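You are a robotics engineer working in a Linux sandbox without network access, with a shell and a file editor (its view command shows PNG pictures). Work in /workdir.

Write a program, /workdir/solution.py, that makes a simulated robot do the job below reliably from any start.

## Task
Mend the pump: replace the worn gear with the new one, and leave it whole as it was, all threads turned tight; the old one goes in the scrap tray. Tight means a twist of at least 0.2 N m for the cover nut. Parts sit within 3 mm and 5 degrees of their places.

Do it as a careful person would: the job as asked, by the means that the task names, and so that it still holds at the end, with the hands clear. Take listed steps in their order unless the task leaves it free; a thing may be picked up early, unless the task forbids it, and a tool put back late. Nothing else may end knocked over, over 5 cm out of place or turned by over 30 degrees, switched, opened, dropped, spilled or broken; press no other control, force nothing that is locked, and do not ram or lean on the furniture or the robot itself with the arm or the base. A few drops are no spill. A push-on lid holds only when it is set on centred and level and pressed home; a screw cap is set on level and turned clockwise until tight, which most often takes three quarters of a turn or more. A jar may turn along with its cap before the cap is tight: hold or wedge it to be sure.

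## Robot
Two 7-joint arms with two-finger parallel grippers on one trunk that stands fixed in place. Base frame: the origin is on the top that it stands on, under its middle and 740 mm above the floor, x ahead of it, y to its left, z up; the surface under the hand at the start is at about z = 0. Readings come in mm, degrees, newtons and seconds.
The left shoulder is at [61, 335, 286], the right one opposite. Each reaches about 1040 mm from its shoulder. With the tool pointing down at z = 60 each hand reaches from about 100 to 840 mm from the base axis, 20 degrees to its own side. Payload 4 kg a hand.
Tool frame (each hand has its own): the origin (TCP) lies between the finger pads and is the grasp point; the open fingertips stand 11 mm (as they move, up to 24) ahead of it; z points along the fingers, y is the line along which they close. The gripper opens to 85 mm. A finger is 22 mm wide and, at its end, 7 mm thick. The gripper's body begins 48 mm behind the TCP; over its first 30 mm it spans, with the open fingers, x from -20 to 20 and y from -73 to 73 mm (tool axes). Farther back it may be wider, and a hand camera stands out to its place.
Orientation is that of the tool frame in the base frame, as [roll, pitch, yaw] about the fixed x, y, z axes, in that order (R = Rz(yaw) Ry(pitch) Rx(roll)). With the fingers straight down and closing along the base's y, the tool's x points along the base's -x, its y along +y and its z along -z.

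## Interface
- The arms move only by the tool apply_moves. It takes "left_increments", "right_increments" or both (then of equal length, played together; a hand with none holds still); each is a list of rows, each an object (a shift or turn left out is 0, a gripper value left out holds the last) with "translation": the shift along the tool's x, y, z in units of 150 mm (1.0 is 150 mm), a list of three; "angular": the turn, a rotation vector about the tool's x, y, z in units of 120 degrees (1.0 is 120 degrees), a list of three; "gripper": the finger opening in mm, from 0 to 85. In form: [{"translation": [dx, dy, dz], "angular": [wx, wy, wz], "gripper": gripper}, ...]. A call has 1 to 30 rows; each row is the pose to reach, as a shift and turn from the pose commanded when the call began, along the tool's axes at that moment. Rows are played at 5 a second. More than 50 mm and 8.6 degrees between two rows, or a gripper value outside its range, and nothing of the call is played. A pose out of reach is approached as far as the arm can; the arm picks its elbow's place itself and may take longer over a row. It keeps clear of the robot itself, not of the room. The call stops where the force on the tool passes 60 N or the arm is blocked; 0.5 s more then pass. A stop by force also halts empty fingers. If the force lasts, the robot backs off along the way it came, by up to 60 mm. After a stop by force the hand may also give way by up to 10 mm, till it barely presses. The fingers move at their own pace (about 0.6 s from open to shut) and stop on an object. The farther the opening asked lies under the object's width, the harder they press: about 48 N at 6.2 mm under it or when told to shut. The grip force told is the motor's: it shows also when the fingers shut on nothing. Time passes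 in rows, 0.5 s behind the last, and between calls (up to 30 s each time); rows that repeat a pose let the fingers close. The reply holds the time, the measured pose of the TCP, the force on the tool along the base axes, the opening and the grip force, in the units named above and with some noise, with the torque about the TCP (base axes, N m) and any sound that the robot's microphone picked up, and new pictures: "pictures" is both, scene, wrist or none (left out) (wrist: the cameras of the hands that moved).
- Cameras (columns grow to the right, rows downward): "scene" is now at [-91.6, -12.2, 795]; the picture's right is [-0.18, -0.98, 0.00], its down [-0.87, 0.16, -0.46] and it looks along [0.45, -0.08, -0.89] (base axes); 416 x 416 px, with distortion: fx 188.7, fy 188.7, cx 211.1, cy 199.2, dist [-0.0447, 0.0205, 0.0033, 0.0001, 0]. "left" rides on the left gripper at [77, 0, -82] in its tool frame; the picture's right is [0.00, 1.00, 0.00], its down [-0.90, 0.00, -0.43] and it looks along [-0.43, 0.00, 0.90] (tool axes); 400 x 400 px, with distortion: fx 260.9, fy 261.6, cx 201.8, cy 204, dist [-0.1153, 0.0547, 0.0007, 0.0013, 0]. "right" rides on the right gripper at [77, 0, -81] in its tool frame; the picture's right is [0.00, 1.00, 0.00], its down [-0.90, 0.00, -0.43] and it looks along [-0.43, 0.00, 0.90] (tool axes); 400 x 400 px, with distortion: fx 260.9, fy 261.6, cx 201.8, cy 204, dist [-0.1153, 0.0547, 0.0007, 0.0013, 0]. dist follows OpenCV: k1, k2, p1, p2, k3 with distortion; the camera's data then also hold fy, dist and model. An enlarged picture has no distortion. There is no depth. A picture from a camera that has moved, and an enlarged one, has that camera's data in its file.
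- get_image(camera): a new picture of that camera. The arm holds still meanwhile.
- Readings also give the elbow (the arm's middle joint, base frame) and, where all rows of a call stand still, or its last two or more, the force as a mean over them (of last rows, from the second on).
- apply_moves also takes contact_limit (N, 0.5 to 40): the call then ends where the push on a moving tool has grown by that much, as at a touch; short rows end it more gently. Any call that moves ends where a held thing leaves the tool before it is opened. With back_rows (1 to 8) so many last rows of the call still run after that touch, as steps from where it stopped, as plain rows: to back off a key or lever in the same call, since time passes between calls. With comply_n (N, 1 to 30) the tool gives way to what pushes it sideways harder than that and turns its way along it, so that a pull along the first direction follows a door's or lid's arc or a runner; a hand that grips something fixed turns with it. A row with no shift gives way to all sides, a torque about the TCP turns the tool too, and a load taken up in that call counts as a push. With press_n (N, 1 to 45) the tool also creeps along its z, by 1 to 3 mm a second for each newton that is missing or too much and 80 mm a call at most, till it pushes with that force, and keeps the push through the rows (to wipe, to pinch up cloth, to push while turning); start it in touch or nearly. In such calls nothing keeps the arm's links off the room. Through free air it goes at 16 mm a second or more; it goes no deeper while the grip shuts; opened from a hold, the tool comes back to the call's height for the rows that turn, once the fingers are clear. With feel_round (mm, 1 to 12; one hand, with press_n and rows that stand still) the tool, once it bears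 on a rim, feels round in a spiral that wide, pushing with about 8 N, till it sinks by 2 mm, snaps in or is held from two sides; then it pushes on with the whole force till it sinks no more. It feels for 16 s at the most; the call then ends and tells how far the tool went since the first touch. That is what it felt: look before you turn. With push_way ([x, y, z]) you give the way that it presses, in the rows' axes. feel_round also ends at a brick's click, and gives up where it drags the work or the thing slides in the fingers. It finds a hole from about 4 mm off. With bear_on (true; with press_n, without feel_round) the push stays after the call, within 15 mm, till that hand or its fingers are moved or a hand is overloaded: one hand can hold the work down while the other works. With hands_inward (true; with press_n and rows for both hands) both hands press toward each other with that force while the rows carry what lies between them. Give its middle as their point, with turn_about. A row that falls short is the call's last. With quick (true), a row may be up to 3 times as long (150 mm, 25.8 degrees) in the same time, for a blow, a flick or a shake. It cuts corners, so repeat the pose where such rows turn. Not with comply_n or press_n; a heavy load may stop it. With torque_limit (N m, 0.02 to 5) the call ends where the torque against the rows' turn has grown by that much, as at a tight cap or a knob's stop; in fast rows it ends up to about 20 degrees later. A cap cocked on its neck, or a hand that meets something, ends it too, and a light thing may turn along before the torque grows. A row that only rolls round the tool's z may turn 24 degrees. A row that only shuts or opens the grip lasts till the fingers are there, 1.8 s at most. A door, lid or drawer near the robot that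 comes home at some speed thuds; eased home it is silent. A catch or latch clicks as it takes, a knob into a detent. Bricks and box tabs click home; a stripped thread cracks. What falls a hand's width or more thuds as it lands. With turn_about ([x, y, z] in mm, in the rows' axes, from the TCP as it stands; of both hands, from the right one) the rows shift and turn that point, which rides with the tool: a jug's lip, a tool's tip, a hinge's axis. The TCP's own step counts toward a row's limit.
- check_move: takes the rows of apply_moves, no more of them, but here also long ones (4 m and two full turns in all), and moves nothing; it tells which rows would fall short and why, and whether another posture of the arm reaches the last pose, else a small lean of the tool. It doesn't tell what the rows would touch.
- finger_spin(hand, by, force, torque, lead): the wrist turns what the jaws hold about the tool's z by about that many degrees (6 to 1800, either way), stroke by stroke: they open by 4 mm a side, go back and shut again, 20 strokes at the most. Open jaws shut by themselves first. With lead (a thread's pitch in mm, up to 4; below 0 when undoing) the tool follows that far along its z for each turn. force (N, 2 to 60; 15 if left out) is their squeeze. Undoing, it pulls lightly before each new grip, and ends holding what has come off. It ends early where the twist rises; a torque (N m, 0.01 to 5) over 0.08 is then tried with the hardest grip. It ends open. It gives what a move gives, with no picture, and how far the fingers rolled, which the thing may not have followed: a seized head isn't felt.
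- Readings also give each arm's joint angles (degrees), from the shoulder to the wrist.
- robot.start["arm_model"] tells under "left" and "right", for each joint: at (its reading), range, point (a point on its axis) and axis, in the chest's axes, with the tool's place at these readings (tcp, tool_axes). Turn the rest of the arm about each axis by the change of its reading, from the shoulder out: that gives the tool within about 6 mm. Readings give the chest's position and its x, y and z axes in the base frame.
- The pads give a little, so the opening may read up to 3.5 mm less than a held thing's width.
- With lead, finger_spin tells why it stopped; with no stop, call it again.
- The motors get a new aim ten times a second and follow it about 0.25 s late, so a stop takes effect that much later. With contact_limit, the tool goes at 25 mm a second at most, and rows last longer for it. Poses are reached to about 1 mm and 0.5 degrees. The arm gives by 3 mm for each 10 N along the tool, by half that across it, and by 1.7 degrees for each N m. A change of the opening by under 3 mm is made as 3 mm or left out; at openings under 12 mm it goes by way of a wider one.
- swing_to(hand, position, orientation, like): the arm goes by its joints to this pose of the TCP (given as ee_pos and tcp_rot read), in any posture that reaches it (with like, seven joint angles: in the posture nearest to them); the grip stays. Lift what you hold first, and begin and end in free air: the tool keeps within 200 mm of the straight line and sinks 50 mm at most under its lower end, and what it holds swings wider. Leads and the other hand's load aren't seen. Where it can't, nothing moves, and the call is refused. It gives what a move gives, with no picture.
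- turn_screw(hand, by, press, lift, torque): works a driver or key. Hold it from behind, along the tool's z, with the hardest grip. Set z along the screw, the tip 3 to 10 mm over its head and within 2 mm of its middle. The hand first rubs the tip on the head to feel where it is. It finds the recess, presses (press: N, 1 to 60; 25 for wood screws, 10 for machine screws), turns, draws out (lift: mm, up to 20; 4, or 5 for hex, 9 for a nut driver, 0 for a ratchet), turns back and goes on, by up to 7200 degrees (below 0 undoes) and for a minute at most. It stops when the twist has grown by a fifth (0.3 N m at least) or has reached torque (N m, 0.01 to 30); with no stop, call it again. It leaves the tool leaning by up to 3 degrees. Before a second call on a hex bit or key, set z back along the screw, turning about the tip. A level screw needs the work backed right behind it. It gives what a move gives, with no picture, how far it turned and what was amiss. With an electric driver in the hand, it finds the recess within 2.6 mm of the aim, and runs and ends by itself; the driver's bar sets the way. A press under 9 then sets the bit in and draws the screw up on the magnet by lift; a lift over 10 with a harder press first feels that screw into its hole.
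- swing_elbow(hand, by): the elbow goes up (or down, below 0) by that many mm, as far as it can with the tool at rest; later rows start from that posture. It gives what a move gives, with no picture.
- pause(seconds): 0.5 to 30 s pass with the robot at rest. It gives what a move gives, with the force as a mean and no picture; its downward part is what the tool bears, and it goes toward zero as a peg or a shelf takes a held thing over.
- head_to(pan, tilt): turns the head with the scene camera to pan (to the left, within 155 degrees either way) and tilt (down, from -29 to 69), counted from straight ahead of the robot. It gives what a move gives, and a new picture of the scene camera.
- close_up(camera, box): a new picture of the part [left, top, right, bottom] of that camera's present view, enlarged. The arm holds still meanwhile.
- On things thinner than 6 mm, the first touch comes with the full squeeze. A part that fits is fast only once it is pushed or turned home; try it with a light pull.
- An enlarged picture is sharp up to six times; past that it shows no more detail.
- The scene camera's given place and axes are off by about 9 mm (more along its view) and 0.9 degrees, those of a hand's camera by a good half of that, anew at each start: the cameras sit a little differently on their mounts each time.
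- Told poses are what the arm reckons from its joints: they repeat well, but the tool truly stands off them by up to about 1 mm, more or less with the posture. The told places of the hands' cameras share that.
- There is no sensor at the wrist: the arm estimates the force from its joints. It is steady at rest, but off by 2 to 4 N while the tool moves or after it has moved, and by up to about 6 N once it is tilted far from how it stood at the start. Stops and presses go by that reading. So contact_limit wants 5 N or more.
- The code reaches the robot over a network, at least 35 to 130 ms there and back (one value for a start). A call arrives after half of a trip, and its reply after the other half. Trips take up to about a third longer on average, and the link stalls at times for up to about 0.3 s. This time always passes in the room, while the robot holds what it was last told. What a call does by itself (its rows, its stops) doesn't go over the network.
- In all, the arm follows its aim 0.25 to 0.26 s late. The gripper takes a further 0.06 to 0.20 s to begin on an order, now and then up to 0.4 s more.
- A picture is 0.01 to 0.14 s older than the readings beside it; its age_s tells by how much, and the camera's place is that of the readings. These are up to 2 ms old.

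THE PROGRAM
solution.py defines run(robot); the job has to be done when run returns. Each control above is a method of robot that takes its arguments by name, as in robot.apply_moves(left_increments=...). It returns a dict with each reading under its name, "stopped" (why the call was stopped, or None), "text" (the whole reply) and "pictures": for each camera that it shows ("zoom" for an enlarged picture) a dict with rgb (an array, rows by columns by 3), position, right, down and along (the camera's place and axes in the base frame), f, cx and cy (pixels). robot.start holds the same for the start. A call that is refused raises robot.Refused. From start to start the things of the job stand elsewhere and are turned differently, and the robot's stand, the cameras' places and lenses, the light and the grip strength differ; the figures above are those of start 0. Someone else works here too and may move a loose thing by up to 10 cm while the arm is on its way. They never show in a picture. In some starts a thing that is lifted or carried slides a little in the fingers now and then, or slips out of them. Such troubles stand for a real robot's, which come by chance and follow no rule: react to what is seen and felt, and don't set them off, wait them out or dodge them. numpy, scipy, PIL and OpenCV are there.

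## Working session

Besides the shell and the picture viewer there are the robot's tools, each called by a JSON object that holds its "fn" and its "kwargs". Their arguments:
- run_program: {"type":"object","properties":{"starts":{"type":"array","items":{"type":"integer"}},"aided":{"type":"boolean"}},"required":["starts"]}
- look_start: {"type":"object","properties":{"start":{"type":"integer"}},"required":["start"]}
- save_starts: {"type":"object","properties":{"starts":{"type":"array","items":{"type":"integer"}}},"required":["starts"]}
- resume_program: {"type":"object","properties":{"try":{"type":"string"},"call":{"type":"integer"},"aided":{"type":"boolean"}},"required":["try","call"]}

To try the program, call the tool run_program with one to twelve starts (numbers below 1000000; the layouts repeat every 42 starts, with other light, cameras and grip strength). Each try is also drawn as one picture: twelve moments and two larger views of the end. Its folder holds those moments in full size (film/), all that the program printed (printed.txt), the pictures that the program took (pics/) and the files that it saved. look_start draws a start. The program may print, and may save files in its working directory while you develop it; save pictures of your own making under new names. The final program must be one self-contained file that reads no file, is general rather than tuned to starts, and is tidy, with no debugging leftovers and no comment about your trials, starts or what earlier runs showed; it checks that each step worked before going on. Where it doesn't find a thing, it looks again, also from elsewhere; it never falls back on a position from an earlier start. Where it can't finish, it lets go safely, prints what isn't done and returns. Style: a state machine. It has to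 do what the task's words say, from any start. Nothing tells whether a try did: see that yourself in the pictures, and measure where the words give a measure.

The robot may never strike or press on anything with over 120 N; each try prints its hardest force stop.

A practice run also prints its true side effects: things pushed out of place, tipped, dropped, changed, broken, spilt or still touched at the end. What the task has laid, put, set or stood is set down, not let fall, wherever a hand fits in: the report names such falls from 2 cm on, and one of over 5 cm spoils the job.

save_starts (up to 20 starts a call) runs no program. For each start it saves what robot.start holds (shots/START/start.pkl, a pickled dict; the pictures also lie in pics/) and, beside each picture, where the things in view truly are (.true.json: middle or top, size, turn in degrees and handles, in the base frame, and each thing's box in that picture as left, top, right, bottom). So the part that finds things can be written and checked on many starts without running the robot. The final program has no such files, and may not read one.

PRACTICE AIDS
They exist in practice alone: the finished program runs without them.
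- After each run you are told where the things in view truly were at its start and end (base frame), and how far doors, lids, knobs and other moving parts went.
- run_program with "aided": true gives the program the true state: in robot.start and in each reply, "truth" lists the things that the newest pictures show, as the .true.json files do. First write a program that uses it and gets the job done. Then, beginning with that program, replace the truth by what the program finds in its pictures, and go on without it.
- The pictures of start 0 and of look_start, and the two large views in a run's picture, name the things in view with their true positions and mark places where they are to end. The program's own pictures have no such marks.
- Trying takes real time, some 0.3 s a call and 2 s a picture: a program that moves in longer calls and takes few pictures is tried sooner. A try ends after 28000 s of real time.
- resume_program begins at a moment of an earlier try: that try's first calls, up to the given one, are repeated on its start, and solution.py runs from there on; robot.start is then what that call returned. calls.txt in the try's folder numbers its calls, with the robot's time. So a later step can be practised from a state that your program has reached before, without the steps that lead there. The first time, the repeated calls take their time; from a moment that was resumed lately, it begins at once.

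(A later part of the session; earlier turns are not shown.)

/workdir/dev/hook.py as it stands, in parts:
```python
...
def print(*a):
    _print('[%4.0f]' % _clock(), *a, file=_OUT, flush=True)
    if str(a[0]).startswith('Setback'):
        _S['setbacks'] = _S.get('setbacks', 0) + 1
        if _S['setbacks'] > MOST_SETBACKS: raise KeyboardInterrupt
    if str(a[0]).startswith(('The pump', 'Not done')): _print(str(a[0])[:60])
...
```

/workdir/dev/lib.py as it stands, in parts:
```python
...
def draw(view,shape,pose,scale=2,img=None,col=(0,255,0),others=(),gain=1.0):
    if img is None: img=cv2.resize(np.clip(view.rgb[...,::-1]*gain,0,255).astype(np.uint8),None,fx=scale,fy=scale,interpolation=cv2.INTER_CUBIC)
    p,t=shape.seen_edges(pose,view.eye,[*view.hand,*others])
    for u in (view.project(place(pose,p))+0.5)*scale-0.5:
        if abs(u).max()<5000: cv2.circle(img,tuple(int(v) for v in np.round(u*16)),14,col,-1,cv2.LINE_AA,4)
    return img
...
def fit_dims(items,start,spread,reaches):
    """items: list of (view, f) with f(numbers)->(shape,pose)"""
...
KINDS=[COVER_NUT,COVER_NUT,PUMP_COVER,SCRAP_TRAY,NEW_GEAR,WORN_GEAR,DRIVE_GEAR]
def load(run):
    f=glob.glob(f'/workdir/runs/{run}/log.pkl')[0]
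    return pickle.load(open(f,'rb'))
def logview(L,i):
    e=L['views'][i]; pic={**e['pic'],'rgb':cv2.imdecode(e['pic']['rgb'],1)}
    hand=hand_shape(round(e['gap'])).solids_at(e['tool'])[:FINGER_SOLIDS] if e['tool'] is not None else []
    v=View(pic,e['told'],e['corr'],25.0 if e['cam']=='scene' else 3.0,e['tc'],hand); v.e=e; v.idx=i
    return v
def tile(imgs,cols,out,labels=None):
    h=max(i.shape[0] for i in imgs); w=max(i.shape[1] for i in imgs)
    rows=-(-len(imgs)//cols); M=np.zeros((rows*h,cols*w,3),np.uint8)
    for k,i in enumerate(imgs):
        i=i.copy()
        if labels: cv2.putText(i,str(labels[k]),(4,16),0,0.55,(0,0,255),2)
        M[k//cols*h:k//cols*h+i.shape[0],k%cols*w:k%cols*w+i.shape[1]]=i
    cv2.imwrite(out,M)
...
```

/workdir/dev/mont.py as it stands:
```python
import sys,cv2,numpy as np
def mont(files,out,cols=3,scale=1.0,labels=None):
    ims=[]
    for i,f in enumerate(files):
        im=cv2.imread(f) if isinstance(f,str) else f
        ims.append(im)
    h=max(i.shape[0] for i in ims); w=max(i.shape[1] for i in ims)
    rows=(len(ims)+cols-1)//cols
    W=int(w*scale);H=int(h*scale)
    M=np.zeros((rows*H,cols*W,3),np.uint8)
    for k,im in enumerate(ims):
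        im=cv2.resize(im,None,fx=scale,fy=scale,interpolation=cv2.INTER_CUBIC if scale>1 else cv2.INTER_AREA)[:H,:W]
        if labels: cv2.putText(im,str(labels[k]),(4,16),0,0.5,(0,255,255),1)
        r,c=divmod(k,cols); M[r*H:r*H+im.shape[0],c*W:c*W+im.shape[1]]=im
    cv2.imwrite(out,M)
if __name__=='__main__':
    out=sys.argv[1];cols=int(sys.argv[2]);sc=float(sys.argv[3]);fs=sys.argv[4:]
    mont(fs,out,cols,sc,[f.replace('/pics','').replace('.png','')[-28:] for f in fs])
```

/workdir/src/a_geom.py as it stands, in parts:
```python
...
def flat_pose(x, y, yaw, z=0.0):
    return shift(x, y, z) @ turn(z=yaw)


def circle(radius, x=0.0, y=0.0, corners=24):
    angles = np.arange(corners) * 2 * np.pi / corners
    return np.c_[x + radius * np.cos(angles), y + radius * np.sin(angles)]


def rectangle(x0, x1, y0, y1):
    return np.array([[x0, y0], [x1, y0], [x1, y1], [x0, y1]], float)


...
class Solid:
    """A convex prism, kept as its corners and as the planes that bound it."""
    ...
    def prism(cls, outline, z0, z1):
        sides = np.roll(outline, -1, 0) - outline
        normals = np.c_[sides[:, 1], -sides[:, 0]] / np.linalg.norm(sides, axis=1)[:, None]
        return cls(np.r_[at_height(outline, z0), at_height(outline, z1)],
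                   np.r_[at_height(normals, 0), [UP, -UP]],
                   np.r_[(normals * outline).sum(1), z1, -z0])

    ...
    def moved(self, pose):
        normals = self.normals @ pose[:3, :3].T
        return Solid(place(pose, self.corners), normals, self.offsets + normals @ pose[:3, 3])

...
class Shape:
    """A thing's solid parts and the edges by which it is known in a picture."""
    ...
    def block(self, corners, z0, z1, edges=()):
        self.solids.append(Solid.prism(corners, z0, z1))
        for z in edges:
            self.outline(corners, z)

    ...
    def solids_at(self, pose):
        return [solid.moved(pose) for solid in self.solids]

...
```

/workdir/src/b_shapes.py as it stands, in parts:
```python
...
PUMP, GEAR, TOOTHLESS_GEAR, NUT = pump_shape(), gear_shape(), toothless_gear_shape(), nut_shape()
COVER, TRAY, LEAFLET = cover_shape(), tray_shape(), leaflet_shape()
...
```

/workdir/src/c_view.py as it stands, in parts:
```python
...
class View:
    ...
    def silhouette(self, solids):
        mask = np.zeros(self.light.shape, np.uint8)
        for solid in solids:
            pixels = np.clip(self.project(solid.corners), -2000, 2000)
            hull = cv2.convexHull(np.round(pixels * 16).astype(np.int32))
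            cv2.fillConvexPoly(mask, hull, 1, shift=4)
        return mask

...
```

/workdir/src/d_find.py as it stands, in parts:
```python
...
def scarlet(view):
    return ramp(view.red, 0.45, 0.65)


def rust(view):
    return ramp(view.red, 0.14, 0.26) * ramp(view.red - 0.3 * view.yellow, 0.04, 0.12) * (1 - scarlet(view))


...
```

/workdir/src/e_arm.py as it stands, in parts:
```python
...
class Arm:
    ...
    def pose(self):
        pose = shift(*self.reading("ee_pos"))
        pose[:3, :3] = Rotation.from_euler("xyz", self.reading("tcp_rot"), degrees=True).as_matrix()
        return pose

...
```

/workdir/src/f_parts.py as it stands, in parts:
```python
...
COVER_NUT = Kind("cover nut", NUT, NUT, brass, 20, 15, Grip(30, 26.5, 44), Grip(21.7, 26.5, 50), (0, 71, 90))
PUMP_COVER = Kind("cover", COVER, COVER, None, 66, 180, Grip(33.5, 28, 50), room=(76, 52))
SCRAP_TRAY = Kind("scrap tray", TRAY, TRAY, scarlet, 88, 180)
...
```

```bash
cd /workdir && sed -n '/LOOK_INSIDE/,$p' runs/018_start41/log.txt | cut -c1-200; echo; sed -n '/LOOK_INSIDE/,/FIT_COVER/p' runs/018_start1/log.txt | cut -c1-200; grep Setback runs/018_start{1,29}/log.txt
```

```text
[ 299] LOOK_INSIDE 0 call 167
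[ 301] SCRAP_WORN_GEAR 0 call 171
[ 313]   measure scrap tray [ 256.4 -207.1   15. ] True [36, 38] 0.81 [ 252.3 -199.9   -0. ] y89.6 t0.0 err [-0.7  0.1 -0. ] dyaw -0.4 ttilt 0
[ 317]   check worn gear [40] 0.93 [263.1 124.1  25.5] y-60.3 t0.1 err [0.1 0.1 0. ] dyaw 11.7 ttilt 0
[ 325]   take worn gear ('right', 'lean 0 gap 12.0') 9
[ 328]   check scrap tray [42] 0.69 [ 253.1 -199.8   -0.2] y89.7 t0.5 err [ 0.   0.3 -0.2] dyaw -0.3 ttilt 0
[ 333]   lowered lean 8 short 8.0
[ 334]   check scrap tray [45] 0.91 [ 252.8 -200.    -0.4] y89.6 t1.0 err [-0.5  0.  -0.4] dyaw -0.4 ttilt 0
[ 340]   measure worn gear [ 258.1 -190.7   15. ] False [48, 50] 0.00 [ 250.  -201.4    4.8] y-85.7 t8.0 err [2.5 1.2 0.1] dyaw 12.3 ttilt 0
[ 348]   measure worn gear [ 238.8 -202.9   15. ] True [52, 54] 0.69 [ 251.1 -200.6    7.9] y9.7 t1.4 err [0.6 0.3 3.4] dyaw -0.3 ttilt 0
[ 357]   check worn gear [56] 0.48 [ 251.1 -200.6    7.9] y9.7 t1.4 err [0.6 0.3 3.4] dyaw -0.3 ttilt 0
[ 357] Setback while putting the worn gear into the scrap tray: the worn gear is no longer where it was.
[ 362]   check scrap tray [59] 0.92 [ 252.2 -200.4   -0.5] y89.7 t1.1 err [-1.1 -0.4 -0.5] dyaw -0.3 ttilt 0
[ 366]   measure worn gear [ 257.3 -198.3   15. ] False [62, 64] 0.23 [ 251.1 -200.6    7.9] y9.7 t1.4 err [0.6 0.3 3.4] dyaw -0.3 ttilt 0
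[ 376]   measure worn gear [ 238.3 -198.5   15. ] True [66, 68] 0.94 [ 250.2 -200.9    4.6] y9.7 t0.2 err [0.2 0.1 0.1] dyaw -0.3 ttilt 0
[ 384]   check worn gear [70] 0.23 [ 250.2 -200.9    4.6] y9.7 t0.2 err [0.2 0.1 0.1] dyaw -0.3 ttilt 0
[ 384] Setback while putting the worn gear into the scrap tray: the worn gear is no longer where it was.
[ 389]   check scrap tray [73] 0.89 [ 252.1 -199.3   -0.7] y89.7 t1.4 err [-1.3  0.7 -0.7] dyaw -0.3 ttilt 0
[ 394]   measure worn gear [ 243.9 -203.2   15. ] True [76, 78] 0.94 [ 250.2 -200.6    4.8] y9.8 t0.7 err [0.1 0.2 0.3] dyaw -0.2 ttilt 0
[ 402]   check worn gear [80] 0.23 [ 250.2 -200.6    4.8] y9.8 t0.7 err [0.1 0.2 0.3] dyaw -0.2 ttilt 0
[ 402] Setback while putting the worn gear into the scrap tray: the worn gear is no longer where it was.
[ 408]   check scrap tray [83] 0.89 [ 252.3 -199.6   -0.8] y89.7 t1.5 err [-1.1  0.4 -0.8] dyaw -0.3 ttilt 0
[ 412]   measure worn gear [ 245.1 -204.6   15. ] True [86, 88] 0.94 [ 250.1 -200.7    4.7] y9.8 t0.3 err [0.  0.2 0.2] dyaw -0.2 ttilt 0
[ 421]   check worn gear [90] 0.23 [ 250.1 -200.7    4.7] y9.8 t0.3 err [0.  0.2 0.2] dyaw -0.2 ttilt 0
[ 421] Setback while putting the worn gear into the scrap tray: the worn gear is no longer where it was.
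[ 426]   check scrap tray [93] 0.91 [ 252.5 -199.7   -0.9] y89.7 t1.6 err [-0.9  0.3 -0.9] dyaw -0.3 ttilt 0
[ 430]   measure worn gear [ 244.5 -204.1   15. ] True [96, 98] 0.92 [ 250.5 -200.7    4.8] y9.8 t0.6 err [0.3 0.1 0.3] dyaw -0.2 ttilt 0
[ 439]   check worn gear [100] 0.24 [ 250.5 -200.7    4.8] y9.8 t0.6 err [0.3 0.1 0.3] dyaw -0.2 ttilt 0
[ 439] Setback while putting the worn gear into the scrap tray: the worn gear is no longer where it was.
[ 439] cpu 68 s, 101 pictures

[ 294] LOOK_INSIDE 0 call 165
[ 296] SCRAP_WORN_GEAR 0 call 169
[ 306]   measure scrap tray [853.9 -96.3  15. ] True [38, 40] 0.72 [849.5 -98.4  -0. ] y0.2 t0.0 err [-0.5 -1.4 -0. ] dyaw 0.2 ttilt 0
[ 309]   check worn gear [42] 0.92 [524.7 -87.7  25.5] y30.2 t0.1 err [-0.3 -0.8  0. ] dyaw 12.2 ttilt 0
[ 318]   take worn gear ('right', 'lean 0 gap 11.9') 9
[ 321]   check scrap tray [44] 0.94 [850.  -98.4  -0.2] y0.0 t0.5 err [ 0.  -1.3 -0.2] dyaw 0.0 ttilt 0
[ 326]   lowered lean 24 short 7.5
[ 328]   check scrap tray [47] 0.91 [850.5 -98.1  -0.3] y0.1 t0.7 err [-0.4 -1.  -0.3] dyaw 0.1 ttilt 0
[ 328] FIT_NEW_GEAR 0 call 202
[ 331]   check drive gear [50] 0.92 [494.3 -87.8  25.5] y0.1 t0.1 err [-0.7 -0.8  0. ] dyaw 0.1 ttilt 0
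[ 331]   take new gear None 0
[ 334]   spot new gear [ 360.1 -102.2] view 51
[ 339]   check new gear [53] 0.78 [ 207.7 -156.    28.5] y-57.5 t122.8 err [ 0.1 -0.9  0.9] dyaw -10.5 ttilt 123
[ 345]   take new gear ('right', 'lean 52 gap 35.7') 556
[ 353]   lowered lean 28 short 6.6
[ 359]   measure new gear [ 359.6 -101.8   15. ] True [56, 58] 0.88 [ 359.1 -115.6    4.6] y107.8 t43.1 err [ 0.6 -1.   1.3] dyaw -0.2 ttilt 43
[ 365]   check drive gear [61] 0.96 [493.8 -87.6  25.5] y12.2 t0.1 err [-1.2 -0.6 -0. ] dyaw 12.2 ttilt 0
[ 368]     apply_moves [] ['stops so far: 1', 'stopped in row 3 (left hand): the arm was blocked (hand on something outside); the commanded pose is now the measured one']
[ 368] Setback while putting the new gear in: the left arm fell short: stopped in row 3 (left hand): the arm was blocked (hand on something outside); the commanded pose is now the measured one.
[ 371]   check drive gear [64] 0.95 [494.4 -87.8  25.5] y12.2 t0.0 err [-0.6 -0.8 -0. ] dyaw 12.2 ttilt 0
[ 374]   check new gear [66] 0.85 [ 358.8 -114.7    3.8] y107.8 t42.7 err [ 0.3 -0.2  0.6] dyaw -0.2 ttilt 43
[ 380]   take new gear ('right', 'lean 43 gap 11.9') 10
[ 385]   hold new gear [68] 0.86 [ 1.2 -0.2 50.7] tilt 0.6 err [-0.1 -0.7  0.2] dyaw 0.5 ttilt 0
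[ 406]     apply_moves ['press_n', 'feel_round', 'push_way'] ['the right tool went since the first touch: [-1.1, -2.4, -1.5]', 'stops so far: 1']
[ 410]   push_home False [ 2.  -2.3  9.1] err [ 1.9 -1.   0.1] dyaw -6.5 ttilt 10
[ 411] Setback while putting the new gear in: the new gear does not come off.
[ 418]   spot new gear [360.2 -88. ] view 69
[ 425]   lowered lean 1 short 9.0
[ 425]   check new gear [71] 0.23 [360.2 -88.    0. ] y-19.9 t0.0 err [ 6.2 -1.  -0.5] dyaw -5.9 ttilt 0
[ 431]   measure new gear [353.9 -86.   15. ] True [74, 76] 0.91 [354.5 -87.2   0. ] y-14.1 t0.0 err [ 0.5 -0.2 -0.5] dyaw -0.1 ttilt 0
[ 438]   check drive gear [79] 0.95 [494.9 -88.2  25.5] y24.1 t0.1 err [-0.1 -0.2 -0. ] dyaw 17.1 ttilt 0
[ 440]   check new gear [81] 0.92 [355.1 -88.1   0.2] y-14.1 t0.3 err [ 1.  -1.1 -0.3] dyaw -0.1 ttilt 0
[ 446]   take new gear ('right', 'lean 0 gap 11.9') 10
[ 448]   hold new gear [83] 0.86 [ 1.  -0.1 50.5] tilt 0.6 err [0.5 0.  0.1] dyaw 0.4 ttilt 1
[ 467]     apply_moves ['press_n', 'feel_round', 'push_way'] ['the right tool went since the first touch: [0.5, 2.1, -2.9]', 'stops so far: 1', 'stopped in row 2 (right hand): it sank and bears again,
[ 471]   push_home False [1.6 1.7 7.9] err [ 1.3 -0.4 -0.1] dyaw 0.6 ttilt 8
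[ 474]   hold new gear [85] 0.88 [-3.3  0.1 49.5] tilt 6.7 err [0.3 0.  1. ] dyaw 0.3 ttilt 8
[ 482]   push_home True [-0.3 -0.3  0.5] err [-0.3 -0.4  0.5] dyaw -0.5 ttilt 1
[ 485]   check new gear [87] 0.81 [525.6 -87.4  25.5] y-29.8 t0.1 err [-0.4 -0.4  0. ] dyaw 12.2 ttilt 0
[ 485] FIT_COVER 0 call 323
runs/018_start1/log.txt:[ 368] Setback while putting the new gear in: the left arm fell short: stopped in row 3 (left hand): the arm was blocked (hand on something outside); the commanded pose is now the measured one.
runs/018_start1/log.txt:[ 411] Setback while putting the new gear in: the new gear does not come off.
runs/018_start1/log.txt:[ 639] Setback while putting the cover nuts on: the fingers shut at 0 mm, not at 26 mm.
runs/018_start29/log.txt:[ 523] Setback while putting the worn gear into the scrap tray: the worn gear is not to be found.
```

```bash
cd /workdir && sed -n '/LOOK_INSIDE/,/FIT_COVER/p' runs/018_start10/log.txt | cut -c1-170; echo; sed -n '/LOOK_INSIDE/,/FIT_COVER/p' runs/018_start29/log.txt | cut -c1-170; echo; awk -F'[][]' '$2>610 && $2<665' runs/018_start1/log.txt | cut -c1-200; python3 - <<'EOF'
import pickle,numpy as np
for s in range(42):
    d=pickle.load(open(f'/workdir/shots/{s}/start.pkl','rb')); print(s,np.round(d['left_ee_pos']).astype(int)[:2],np.round(d['right_ee_pos']).astype(int)[:2],end=' | ')
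EOF
```

```text
[ 311] LOOK_INSIDE 0 call 168
[ 313] SCRAP_WORN_GEAR 0 call 172
[ 328]   measure scrap tray [ 203.2 -455.3   15. ] True [36, 38] 0.71 [ 202.9 -449.8   -0. ] y90.1 t0.0 err [-0.1  0.2 -0. ] dyaw 0.1 ttilt 0
[ 333]   check worn gear [40] 0.87 [ 212.4 -125.1   25.5] y-59.8 t0.1 err [-0.6 -0.   0. ] dyaw 12.2 ttilt 0
[ 341]   take worn gear ('left', 'lean 0 gap 11.9') 8
[ 344]   check scrap tray [42] 0.62 [ 203.4 -449.7   -0. ] y90.1 t0.1 err [ 0.4  0.3 -0. ] dyaw 0.1 ttilt 0
[ 350]   lowered lean 24 short 7.6
[ 351]   check scrap tray [45] 0.88 [ 203.  -450.5   -0.2] y90.0 t0.7 err [ 0.   0.4 -0.2] dyaw -0.0 ttilt 0
[ 356]   measure worn gear [ 198.4 -455.6   15. ] True [48, 50] 0.88 [ 205.8 -458.4    7.7] y51.3 t42.4 err [-0.5 -0.4  0.6] dyaw -11.7 ttilt 43
[ 364]   check worn gear [52] 0.96 [ 205.8 -458.2    7.7] y51.2 t42.7 err [-0.4 -0.2  0.5] dyaw -11.8 ttilt 43
[ 370]   take worn gear ('left', 'lean 42 gap 11.9') 165
[ 372]   check scrap tray [54] 0.92 [ 202.4 -450.9   -0.4] y90.2 t0.8 err [-0.6 -0.1 -0.4] dyaw 0.2 ttilt 0
[ 378]   lowered lean 24 short 7.6
[ 379]   check scrap tray [57] 0.73 [ 203.  -450.5   -0.5] y90.2 t0.8 err [ 0.1  2.3 -0.5] dyaw 0.2 ttilt 0
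[ 379]    check_move: row 1, 2, 3 (row 1: the arm would meet the robot's body; short by 19.0 mm and 0.0 degrees; no clear posture reaches the last pose from here; it does
[ 386]   measure worn gear [ 201.5 -444.8   15. ] False [60, 62] 0.28 [ 204.4 -458.5    6.4] y43.9 t24.1 err [ 1.9 -5.9  3.1] dyaw 2.9 ttilt 43
[ 397]   measure worn gear [ 199.  -456.4   15. ] False [64, 66] 0.26 [ 204.4 -458.5    6.4] y43.9 t24.1 err [ 1.9 -5.9  3.1] dyaw 2.9 ttilt 43
[ 425]   measure worn gear [ 219.3 -432.4   15. ] False [64, 66] 0.26 [ 204.4 -458.5    6.4] y43.9 t24.1 err [ 1.9 -5.9  3.1] dyaw 2.9 ttilt 43
[ 446]   measure worn gear [ 201.5 -399.8   15. ] False [64, 66] 0.26 [ 204.4 -458.5    6.4] y43.9 t24.1 err [ 1.9 -5.9  3.1] dyaw 2.9 ttilt 43
[ 463]   measure worn gear [ 240.5 -447.9   15. ] True [105, 107] 0.90 [ 204.7 -457.8    7.4] y77.1 t42.4 err [1.1 0.4 0.3] dyaw 0.1 ttilt 43
[ 473]   check worn gear [109] 0.92 [ 203.7 -458.3    7.7] y77.0 t42.6 err [0.  0.  0.5] dyaw -0.0 ttilt 43
[ 480]   take worn gear ('left', 'lean 20 gap 35.1') 106
[ 482]   check scrap tray [111] 0.71 [ 202.8 -450.1   -0.6] y90.1 t1.0 err [-1.2  2.6 -0.6] dyaw 0.1 ttilt 0
[ 487]   lowered lean 24 short 8.5
[ 489]   check scrap tray [114] 0.62 [ 202.9 -450.7   -0.6] y90.4 t1.0 err [-1.1  3.  -0.6] dyaw 0.4 ttilt 0
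[ 495]   measure worn gear [ 203.9 -453.    15. ] False [117, 119] 0.40 [ 209.6 -463.4    8.3] y93.4 t46.5 err [-1.4  1.4  0.2] dyaw -0.6 ttilt 43
[ 506]   measure worn gear [ 199.3 -457.9   15. ] False [121, 123] 0.26 [ 209.6 -463.4    8.3] y93.4 t46.5 err [-1.4  1.4  0.2] dyaw -0.6 ttilt 43
[ 535]   measure worn gear [ 222.6 -434.5   15. ] False [128, 130] 0.22 [ 209.6 -463.4    8.3] y93.4 t46.5 err [-1.4  1.4  0.2] dyaw -0.6 ttilt 43
[ 555]    check_move: row 6, 7 (row 6: joint 4 at its end (1 is at the shoulder); short by 28.0 mm and 5.0 degrees; another posture of the arm reaches the last pose)
[ 560]   measure worn gear [ 199.3 -400.1   15. ] False [128, 130] 0.22 [ 209.6 -463.4    8.3] y93.4 t46.5 err [-1.4  1.4  0.2] dyaw -0.6 ttilt 43
[ 574]   measure worn gear [ 210.1 -405.6   15. ] True [156, 158] 0.90 [ 211.  -464.     7.9] y94.2 t42.3 err [ 0.3 -0.2  0.8] dyaw 0.2 ttilt 43
[ 585]   check worn gear [160] 0.92 [ 210.1 -464.5    7.8] y94.1 t42.6 err [-0.7 -0.7  0.6] dyaw 0.1 ttilt 43
[ 591]   take worn gear ('left', 'lean 20 gap 34.8') 139
[ 594]   check scrap tray [162] 0.22 [ 202.9 -450.7   -0.6] y90.4 t1.0 err [ 6.9 10.  -0.6] dyaw 0.4 ttilt 0
[ 600]   measure scrap tray [ 196.3 -466.3   15. ] True [165, 167] 0.61 [ 194.9 -460.9   -0. ] y89.7 t0.0 err [-1.1  0.1 -0. ] dyaw -0.3 ttilt 0
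[ 604]   check scrap tray [169] 0.69 [ 194.2 -461.7   -0.1] y89.6 t0.1 err [-1.8 -0.7 -0.1] dyaw -0.4 ttilt 0
[ 610]   lowered lean 16 short 7.8
[ 612]   check scrap tray [172] 0.92 [ 195.7 -462.6   -0.3] y89.8 t0.2 err [-0.3 -0.6 -0.3] dyaw -0.2 ttilt 0
[ 612] FIT_NEW_GEAR 0 call 487
[ 612]    check_move: row 1, 2, 3, 4, 5, 6, 7, 8, 9, 10, 11, 12, 13 (row 1: the arm would meet the other arm; short by 32.0 mm and 2.0 degrees; another posture of the arm
[ 612]    check_move: row 6, 7 (row 6: joint 4 at its end (1 is at the shoulder); short by 25.0 mm and 0.0 degrees; another posture of the arm reaches the last pose)
[ 617]   check drive gear [175] 0.75 [212.5 -95.3  25.5] y-77.9 t0.0 err [-0.5 -0.3  0. ] dyaw 12.1 ttilt 0
[ 617]   take new gear None 10
[ 621]   spot new gear [197.6  39.4] view 176
[ 625]   check new gear [178] 0.86 [ 81.8 229.5   0. ] y19.9 t0.2 err [-0.2 -0.5 -0.5] dyaw -0.1 ttilt 0
[ 632]   take new gear ('left', 'lean 28 gap 36.0') 291
[ 639]   lowered lean 28 short 8.1
[ 639]   check new gear [180] 0.86 [195.6  38.3   0.2] y50.1 t0.3 err [-0.5 -0.7 -0.3] dyaw 0.1 ttilt 0
[ 641]   check drive gear [183] 0.88 [212.1 -94.6  25.5] y-77.9 t0.1 err [-0.9  0.4  0. ] dyaw 12.1 ttilt 0
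[ 643]   check new gear [185] 0.89 [194.9  38.7   0.3] y50.2 t0.3 err [-1.2 -0.3 -0.2] dyaw 0.2 ttilt 0
[ 649]   take new gear ('left', 'lean 0 gap 11.9') 10
[ 650]   hold new gear [187] 0.90 [ 1.2  0.1 50.7] tilt 0.1 err [-0.1 -0.  -0. ] dyaw 0.0 ttilt 1
[ 671]     apply_moves ['press_n', 'feel_round', 'push_way'] ['the left tool went since the first touch: [0.2, 2.5, -3.4]']
[ 675]   push_home True [0.  2.2 0.4] err [ 0.2 -0.1 -0.6] dyaw -3.5 ttilt 5
[ 678]   check new gear [189] 0.70 [ 212.5 -124.7   25.5] y24.1 t0.1 err [-0.5  0.3  0. ] dyaw -4.9 ttilt 0
[ 678] FIT_COVER 0 call 545

[ 358] LOOK_INSIDE 0 call 187
[ 360] SCRAP_WORN_GEAR 0 call 191
[ 371]   measure scrap tray [ 201.6 -546.1   15. ] True [45, 47] 0.57 [ 202.8 -548.9   -0. ] y89.9 t0.0 err [-0.2  1.1 -0. ] dyaw -0.1 ttilt 0
[ 375]   check worn gear [49] 0.86 [ 213.4 -224.8   25.5] y-72.0 t0.1 err [0.3 0.2 0. ] dyaw 0.0 ttilt 0
[ 383]   take worn gear ('left', 'lean 0 gap 12.1') 9
[ 384]    check_move: row 12 (row 12: the arm would meet the other arm; short by 43.0 mm and 0.0 degrees; no clear posture reaches the last pose from here; it does with t
[ 389]   check scrap tray [51] 0.79 [ 203.5 -549.1   -0.1] y89.8 t0.3 err [ 0.6  0.9 -0.1] dyaw -0.2 ttilt 0
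[ 394]   lowered lean 32 short 6.7
[ 397]   check scrap tray [54] 0.64 [ 203.7 -548.1   -0.3] y89.9 t0.7 err [ 0.9  3.9 -0.3] dyaw -0.1 ttilt 0
[ 405]   measure worn gear [ 202.7 -552.    15. ] False [57, 59] 0.34 [ 204.6 -559.5    7.2] y-94.6 t32.2 err [ 0.7 -0.2  2.4] dyaw 7.4 ttilt 43
[ 419]   measure worn gear [ 198.7 -547.8   15. ] False [61, 63] 0.40 [ 204.6 -559.5    7.2] y-94.6 t32.2 err [ 0.7 -0.2  2.4] dyaw 7.4 ttilt 43
[ 458]   measure worn gear [ 236.7 -463.7   15. ] False [68, 70] 0.00 [ 204.6 -559.5    7.2] y-94.6 t32.2 err [ 0.7 -0.2  2.4] dyaw 7.4 ttilt 43
[ 494]   measure worn gear [ 228.1 -496.8   15. ] False [82, 84] 0.02 [ 204.6 -559.5    7.2] y-94.6 t32.2 err [ 0.7 -0.2  2.4] dyaw 7.4 ttilt 43
[ 512]   measure worn gear [ 237.  -463.9   15. ] False [89, 91] 0.00 [ 204.6 -559.5    7.2] y-94.6 t32.2 err [ 0.7 -0.2  2.4] dyaw 7.4 ttilt 43
[ 523] Setback while putting the worn gear into the scrap tray: the worn gear is not to be found.
[ 528]   check scrap tray [110] 0.67 [ 202.8 -549.    -0.4] y90.1 t0.3 err [-0.1  3.  -0.4] dyaw 0.1 ttilt 0
[ 528] FIT_NEW_GEAR 0 call 342
[ 536]   check drive gear [113] 0.80 [ 213.5 -194.6   25.5] y-78.1 t0.1 err [ 0.4  0.4 -0. ] dyaw 11.9 ttilt 0
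[ 536]   take new gear None 10
[ 539]   spot new gear [184.  -60.7] view 114
[ 546]   check new gear [116] 0.84 [ 33.9 208.2   0.1] y-64.6 t0.2 err [-0.2 -0.8 -0.4] dyaw 0.4 ttilt 0
[ 552]   take new gear ('left', 'lean 28 gap 34.3') 381
[ 564]   lowered lean 28 short 8.0
[ 564]   check new gear [118] 0.85 [184.2 -61.1   0.2] y-70.1 t0.2 err [ 0.2 -0.2 -0.3] dyaw -0.1 ttilt 0
[ 567]   check drive gear [121] 0.90 [ 213.1 -194.7   25.5] y-78.2 t0.1 err [ 0.1  0.3 -0. ] dyaw 11.8 ttilt 0
[ 568]   check new gear [123] 0.91 [184.4 -61.1   0.3] y-70.2 t0.2 err [ 0.4 -0.1 -0.2] dyaw -0.2 ttilt 0
[ 574]   take new gear ('left', 'lean 0 gap 12.1') 10
[ 577]   hold new gear [125] 0.91 [ 1.  -0.2 50.8] tilt 0.3 err [ 1.  -0.9  0.8] dyaw -0.1 ttilt 1
[ 593]     apply_moves ['press_n', 'feel_round', 'push_way'] ['the left tool went since the first touch: [-2.5, 1.0, -12.9]', 'stopped in row 2 (left hand): it sank and b
[ 593]   push_home True [-2.3  0.3  0.4] err [ 0.7 -1.4  0.5] dyaw -0.7 ttilt 2
[ 595]   check new gear [127] 0.58 [ 212.9 -225.1   25.5] y-48.1 t0.2 err [ 0.8 -0.  -0. ] dyaw -2.1 ttilt 0
[ 595] FIT_COVER 0 call 392

[ 618]     finger_spin ['hand', 'by', 'force', 'torque', 'lead'] ['stops so far: 1', 'fingers rolled: 21.0', 'strokes: 2', 'stopped: the twist at the wrist rose to the torque asked for']
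[ 630]     finger_spin ['hand', 'by', 'force', 'torque', 'lead'] ['stops so far: 1', 'fingers rolled: 1.0', 'strokes: 2', 'stopped: the twist at the wrist rose to the torque asked for']
[ 632]   check cover nut [103] 0.90 [464.  -87.6  59.9] y0.1 t0.1 err [-0.  -0.7  0.4] dyaw -6.9 ttilt 0
[ 632] START_NUT 1 call 398
[ 634]   check cover nut [105] 0.98 [ 496.1 -223.4   -0.1] y-59.8 t0.3 err [ 0.2 -0.5 -0.6] dyaw -2.8 ttilt 0
[ 639] Setback while putting the cover nuts on: the fingers shut at 0 mm, not at 26 mm.
[ 648]   measure cover nut [ 468.8 -273.4   15. ] True [108, 110] 0.87 [ 470.2 -272.    -0. ] y0.0 t0.0 err [ 0.2 -1.  -0.5] dyaw -3.0 ttilt 0
[ 651]   check cover nut [112] 0.91 [ 469.9 -271.9   -0.1] y0.0 t0.1 err [-0.1 -0.9 -0.6] dyaw -3.0 ttilt 0
[ 657]   take cover nut ('right', 'lean 0 gap 26.7') 24
[ 659]   hold cover nut [114] 0.92 [-0.9 -0.2 30.4] tilt 1.2 err [-0.3 -0.1 -0.8] dyaw -3.6 ttilt 0
[ 662]   push_home True [-1.1  0.  -0.5] err [-0.6 -0.1  0. ] dyaw -3.7 ttilt 0
[ 664]   check cover nut [116] 0.96 [555.8 -87.7  65.9] y0.1 t0.1 err [-0.2 -0.8  0.4] dyaw -3.9 ttilt 0
[ 664] TIGHTEN_NUT 1 call 438
0 [430 440] [373 -41] | 1 [456  62] [ 477 -260] | 2 [508 483] [375 -14] | 3 [434 328] [455 -69] | 4 [447 107] [ 426 -173] | 5 [447 109] [ 457 -294] | 6 [451 435] [374 -42] | 7 [539  72] [ 455 -297] | 8 [442 316] [453 -80] | 9 [453  81] [ 500 -366] | 10 [457 -50] [ 456 -598] | 11 [405 218] [ 504 -203] | 12 [483 493] [376  23] | 13 [460  12] [ 494 -501] | 14 [492 389] [375 -24] | 15 [369 530] [377  -6] | 16 [526 382] [376 -20] | 17 [464 284] [ 434 -150] | 18 [428 168] [ 432 -160] | 19 [537  81] [ 449 -305] | 20 [536  90] [ 403 -221] | 21 [428 168] [ 433 -154] | 22 [460 -23] [ 380 -474] | 23 [369  73] [ 365 -280] | 24 [499 215] [ 500 -211] | 25 [437 449] [376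  16] | 26 [436 143] [ 527 -237] | 27 [538  76] [ 478 -458] | 28 [470 274] [ 429 -164] | 29 [459 -34] [ 473 -607] | 30 [455 -68] [ 386 -494] | 31 [467 393] [373 -49] | 32 [478 441] [376  14] | 33 [482 401] [368 -79] | 34 [449 103] [ 466 -280] | 35 [448 439] [455 -66] | 36 [407 470] [375 -28] | 37 [430 410] [375  -4] | 38 [369  72] [ 350 -297] | 39 [538  79] [ 504 -404] | 40 [495 385] [372 -49] | 41 [481 612] [376  -5] | 
```

```bash
cd /workdir && cat > dev/t9.py <<'EOF'
exec(open('/workdir/dev/lib.py').read())
imgs=[];labs=[]
for s,ids in (('41',(45,50)),('10',(45,57,114)),('29',(54,45,47)),('0',(60,44,46,51))):
    L=load('018_start'+s)
    for i in ids:
        v=logview(L,i); tray=v.e['parts'][3][0]
        fs=[f for f in L['fits'] if i in f[1] and f[0]==3 and f[4][0] is not None]
        imgs.append(draw(v,TRAY,fs[0][4][0] if fs else tray,1)); labs.append(f'{s} {i}')
        m=np.dstack([v.yellow*400, v.red*200, v.red*200]).clip(0,255).astype(np.uint8); m=np.dstack([rust(v)*255,rust(v)*255,scarlet(v)*255]).astype(np.uint8)
        imgs.append(m); labs.append('')
imgs=[cv2.resize(i,None,fx=.7,fy=.7,interpolation=cv2.INTER_AREA) for i in imgs]
tile(imgs,6,'/tmp/a.png',labs)
EOF
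python3 dev/t9.py
```

```text
(no output)
```

View /tmp/a.png

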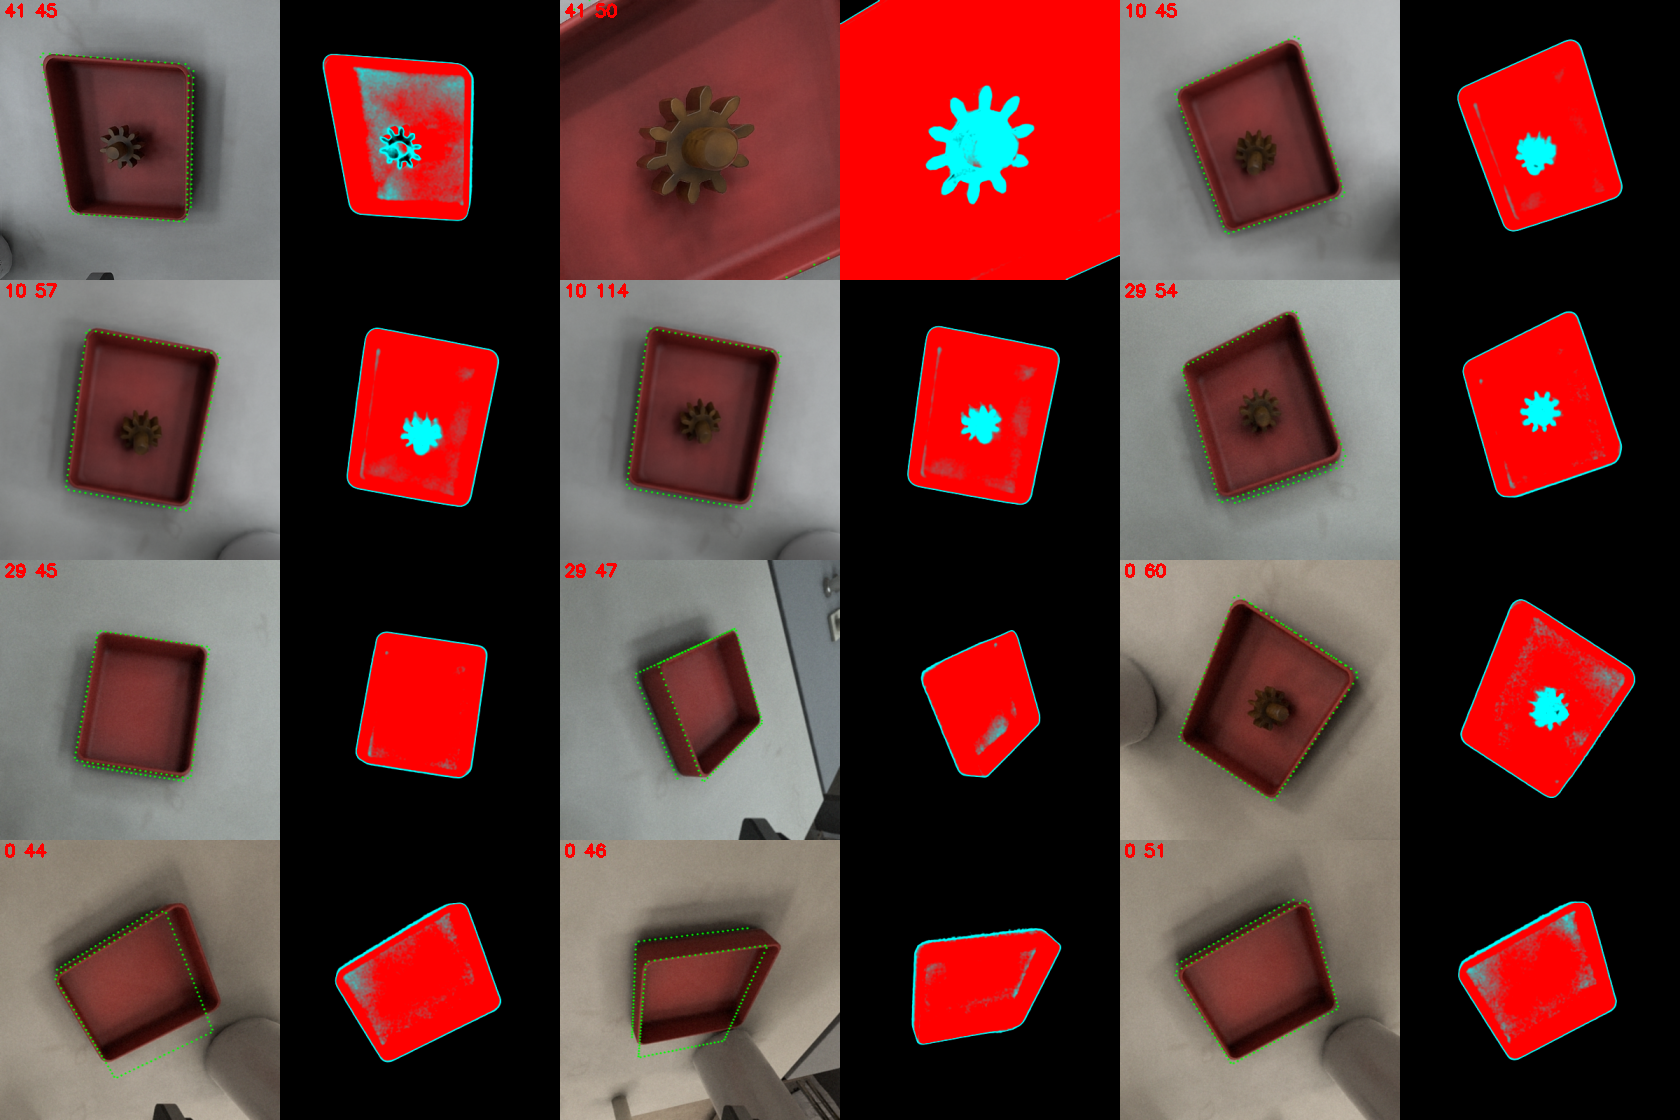

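```bash
cd /workdir && cat > dev/t10.py <<'EOF'
exec(open('/workdir/dev/lib.py').read())
items=[]
for s in ('0','1','10','26','29','41'):
    L=load('018_start'+s); out={}
    for f in L['fits']:
        if f[4][1]<0.58: continue
        for i in f[1]:
            v=logview(L,i); k=KINDS[f[0]]; pose=f[4][0]
            if k is PUMP_COVER: continue
            if k is SCRAP_TRAY:
                if v.e['held'] is not None or f[4][1]<0.6: continue
                items.append((v,pose))
                m=v.silhouette([Solid.prism(rectangle(-58,58,-48,48),28,30).moved(pose)])
                if v.e['parts'][5][0] is not None: m&=1-cv2.dilate(v.silhouette(TOOTHLESS_GEAR.solids_at(v.e['parts'][5][0])),np.ones((41,41),np.uint8))
            elif k is COVER_NUT: m=v.silhouette([Solid.prism(circle(11),26,27).moved(pose)])
            else: m=v.silhouette([Solid.prism(circle(10),25,25.4).moved(pose),Solid.prism(circle(5),25,42).moved(pose)])
            m=(m&(1-v.silhouette(v.hand)))>0
            if m.sum()>50: out.setdefault(k.name,[]).append(np.c_[v.red[m],(v.yellow-v.red/2)[m],v.light[m]][::7])
    for n,a in out.items():
        a=np.concatenate(a); print(s,'%-11s'%n,'red',np.percentile(a[:,0],[2,15,50,85,98]),'g-b',np.percentile(a[:,1],[2,15,50,85,98]),'light',np.percentile(a[:,2],[15,85]))
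def tray(n):
    sh=Shape(5.0); 
    for z,(x,y) in ((0,n[2:4]),(n[4],n[0:2])):
        for sg in(1,-1):
            for t in np.linspace(-.8,.8,20):
                sh.points=np.r_[sh.points,[[t*60,sg*y,z],[sg*x,t*50,z]]]; sh.tangents=np.r_[sh.tangents,[[1,0,0],[0,1,0]]]
    sh.block(rectangle(-n[2],n[2],-n[3],n[3]),0,n[4])
    return sh
items=items[:24]
def mk(k,pose): return lambda n:(tray(n),pose@flat_pose(*n[5+3*k:8+3*k]))
n=fit_dims([(v,mk(k,p)) for k,(v,p) in enumerate(items[::2])],[65,55,62,52,30]+[0]*3*len(items[::2]),[3,3,3,3,3]+[2]*3*len(items[::2]),(4,3,2,1.3,1))
print(n[:5])
EOF
python3 dev/t10.py
```

```text
0 new gear    red [0.07 0.08 0.09 0.11 0.13] g-b [0.12 0.21 0.23 0.25 0.29] light [-0.9  -0.11]
0 cover nut   red [0.15 0.16 0.17 0.19 0.43] g-b [0.45 0.47 0.49 0.53 0.97] light [-0.88 -0.48]
0 scrap tray  red [0.56 0.62 0.69 0.98 1.12] g-b [-0.03 -0.01  0.01  0.06  0.13] light [-1.74 -0.64]
0 worn gear   red [0.17 0.23 0.28 0.33 0.39] g-b [0.12 0.19 0.28 0.41 0.56] light [-1.65 -0.89]
0 drive gear  red [-0.01  0.    0.01  0.02  0.04] g-b [-0.02 -0.01  0.    0.02  0.05] light [-0.67 -0.31]
1 new gear    red [0.07 0.08 0.1  0.11 0.13] g-b [0.15 0.2  0.23 0.26 0.29] light [-1.36 -0.14]
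1 cover nut   red [-0.02  0.12  0.16  0.18  0.45] g-b [0.17 0.44 0.49 0.51 1.04] light [-1.   -0.14]
1 scrap tray  red [0.64 0.71 0.8  0.94 1.07] g-b [0.   0.02 0.03 0.06 0.09] light [-1.37 -0.72]
1 worn gear   red [0.23 0.27 0.31 0.36 0.41] g-b [0.18 0.26 0.36 0.51 0.69] light [-1.62 -0.92]
1 drive gear  red [0.   0.   0.01 0.02 0.04] g-b [-0.    0.    0.01  0.03  0.05] light [-0.83 -0.43]
10 new gear    red [0.07 0.08 0.09 0.1  0.12] g-b [0.19 0.21 0.23 0.25 0.28] light [-0.82 -0.18]
10 cover nut   red [0.13 0.14 0.16 0.18 0.43] g-b [0.44 0.46 0.49 0.51 0.96] light [-1.07 -0.11]
10 scrap tray  red [0.61 0.65 0.73 0.87 1.07] g-b [-0.01  0.    0.01  0.04  0.07] light [-1.43 -0.76]
10 worn gear   red [0.2  0.28 0.33 0.39 0.61] g-b [0.12 0.24 0.36 0.51 0.66] light [-1.54 -0.98]
10 drive gear  red [0.   0.01 0.01 0.03 0.04] g-b [-0.    0.    0.01  0.04  0.05] light [-0.83 -0.35]
26 new gear    red [0.07 0.08 0.09 0.11 0.13] g-b [0.19 0.21 0.23 0.25 0.29] light [-0.89 -0.31]
26 cover nut   red [0.14 0.16 0.17 0.18 0.42] g-b [0.46 0.47 0.49 0.51 0.96] light [-0.81 -0.39]
26 scrap tray  red [0.5  0.59 0.74 0.95 1.07] g-b [-0.03 -0.01  0.02  0.06  0.12] light [-1.67 -0.76]
26 worn gear   red [0.19 0.23 0.28 0.32 0.38] g-b [0.14 0.2  0.29 0.38 0.51] light [-1.78 -0.96]
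26 drive gear  red [-0.    0.    0.01  0.02  0.04] g-b [-0.01 -0.    0.01  0.03  0.05] light [-0.74 -0.26]
29 new gear    red [0.07 0.08 0.09 0.1  0.12] g-b [0.17 0.21 0.23 0.25 0.27] light [-0.69 -0.08]
29 cover nut   red [0.07 0.13 0.16 0.18 0.43] g-b [0.36 0.45 0.48 0.52 1.01] light [-0.89  0.13]
29 scrap tray  red [0.6  0.66 0.75 0.98 1.09] g-b [-0.02  0.    0.02  0.06  0.1 ] light [-1.54 -0.73]
29 worn gear   red [0.2  0.24 0.29 0.35 0.4 ] g-b [0.15 0.23 0.32 0.48 0.68] light [-1.46 -0.8 ]
29 drive gear  red [-0.    0.    0.01  0.02  0.04] g-b [-0.01 -0.    0.01  0.03  0.04] light [-0.73 -0.34]
41 new gear    red [0.09 0.09 0.1  0.12 0.14] g-b [0.2  0.23 0.24 0.27 0.3 ] light [-1.05 -0.48]
41 cover nut   red [0.15 0.16 0.17 0.18 0.35] g-b [0.46 0.48 0.49 0.51 0.93] light [-0.88 -0.7 ]
41 scrap tray  red [0.53 0.58 0.67 0.97 1.1 ] g-b [-0.02 -0.01  0.    0.05  0.09] light [-1.71 -0.72]
41 worn gear   red [0.16 0.22 0.29 0.45 0.6 ] g-b [0.09 0.17 0.3  0.49 0.7 ] light [-1.43 -0.76]
[64.63 54.5  61.51 52.59 30.35]
```

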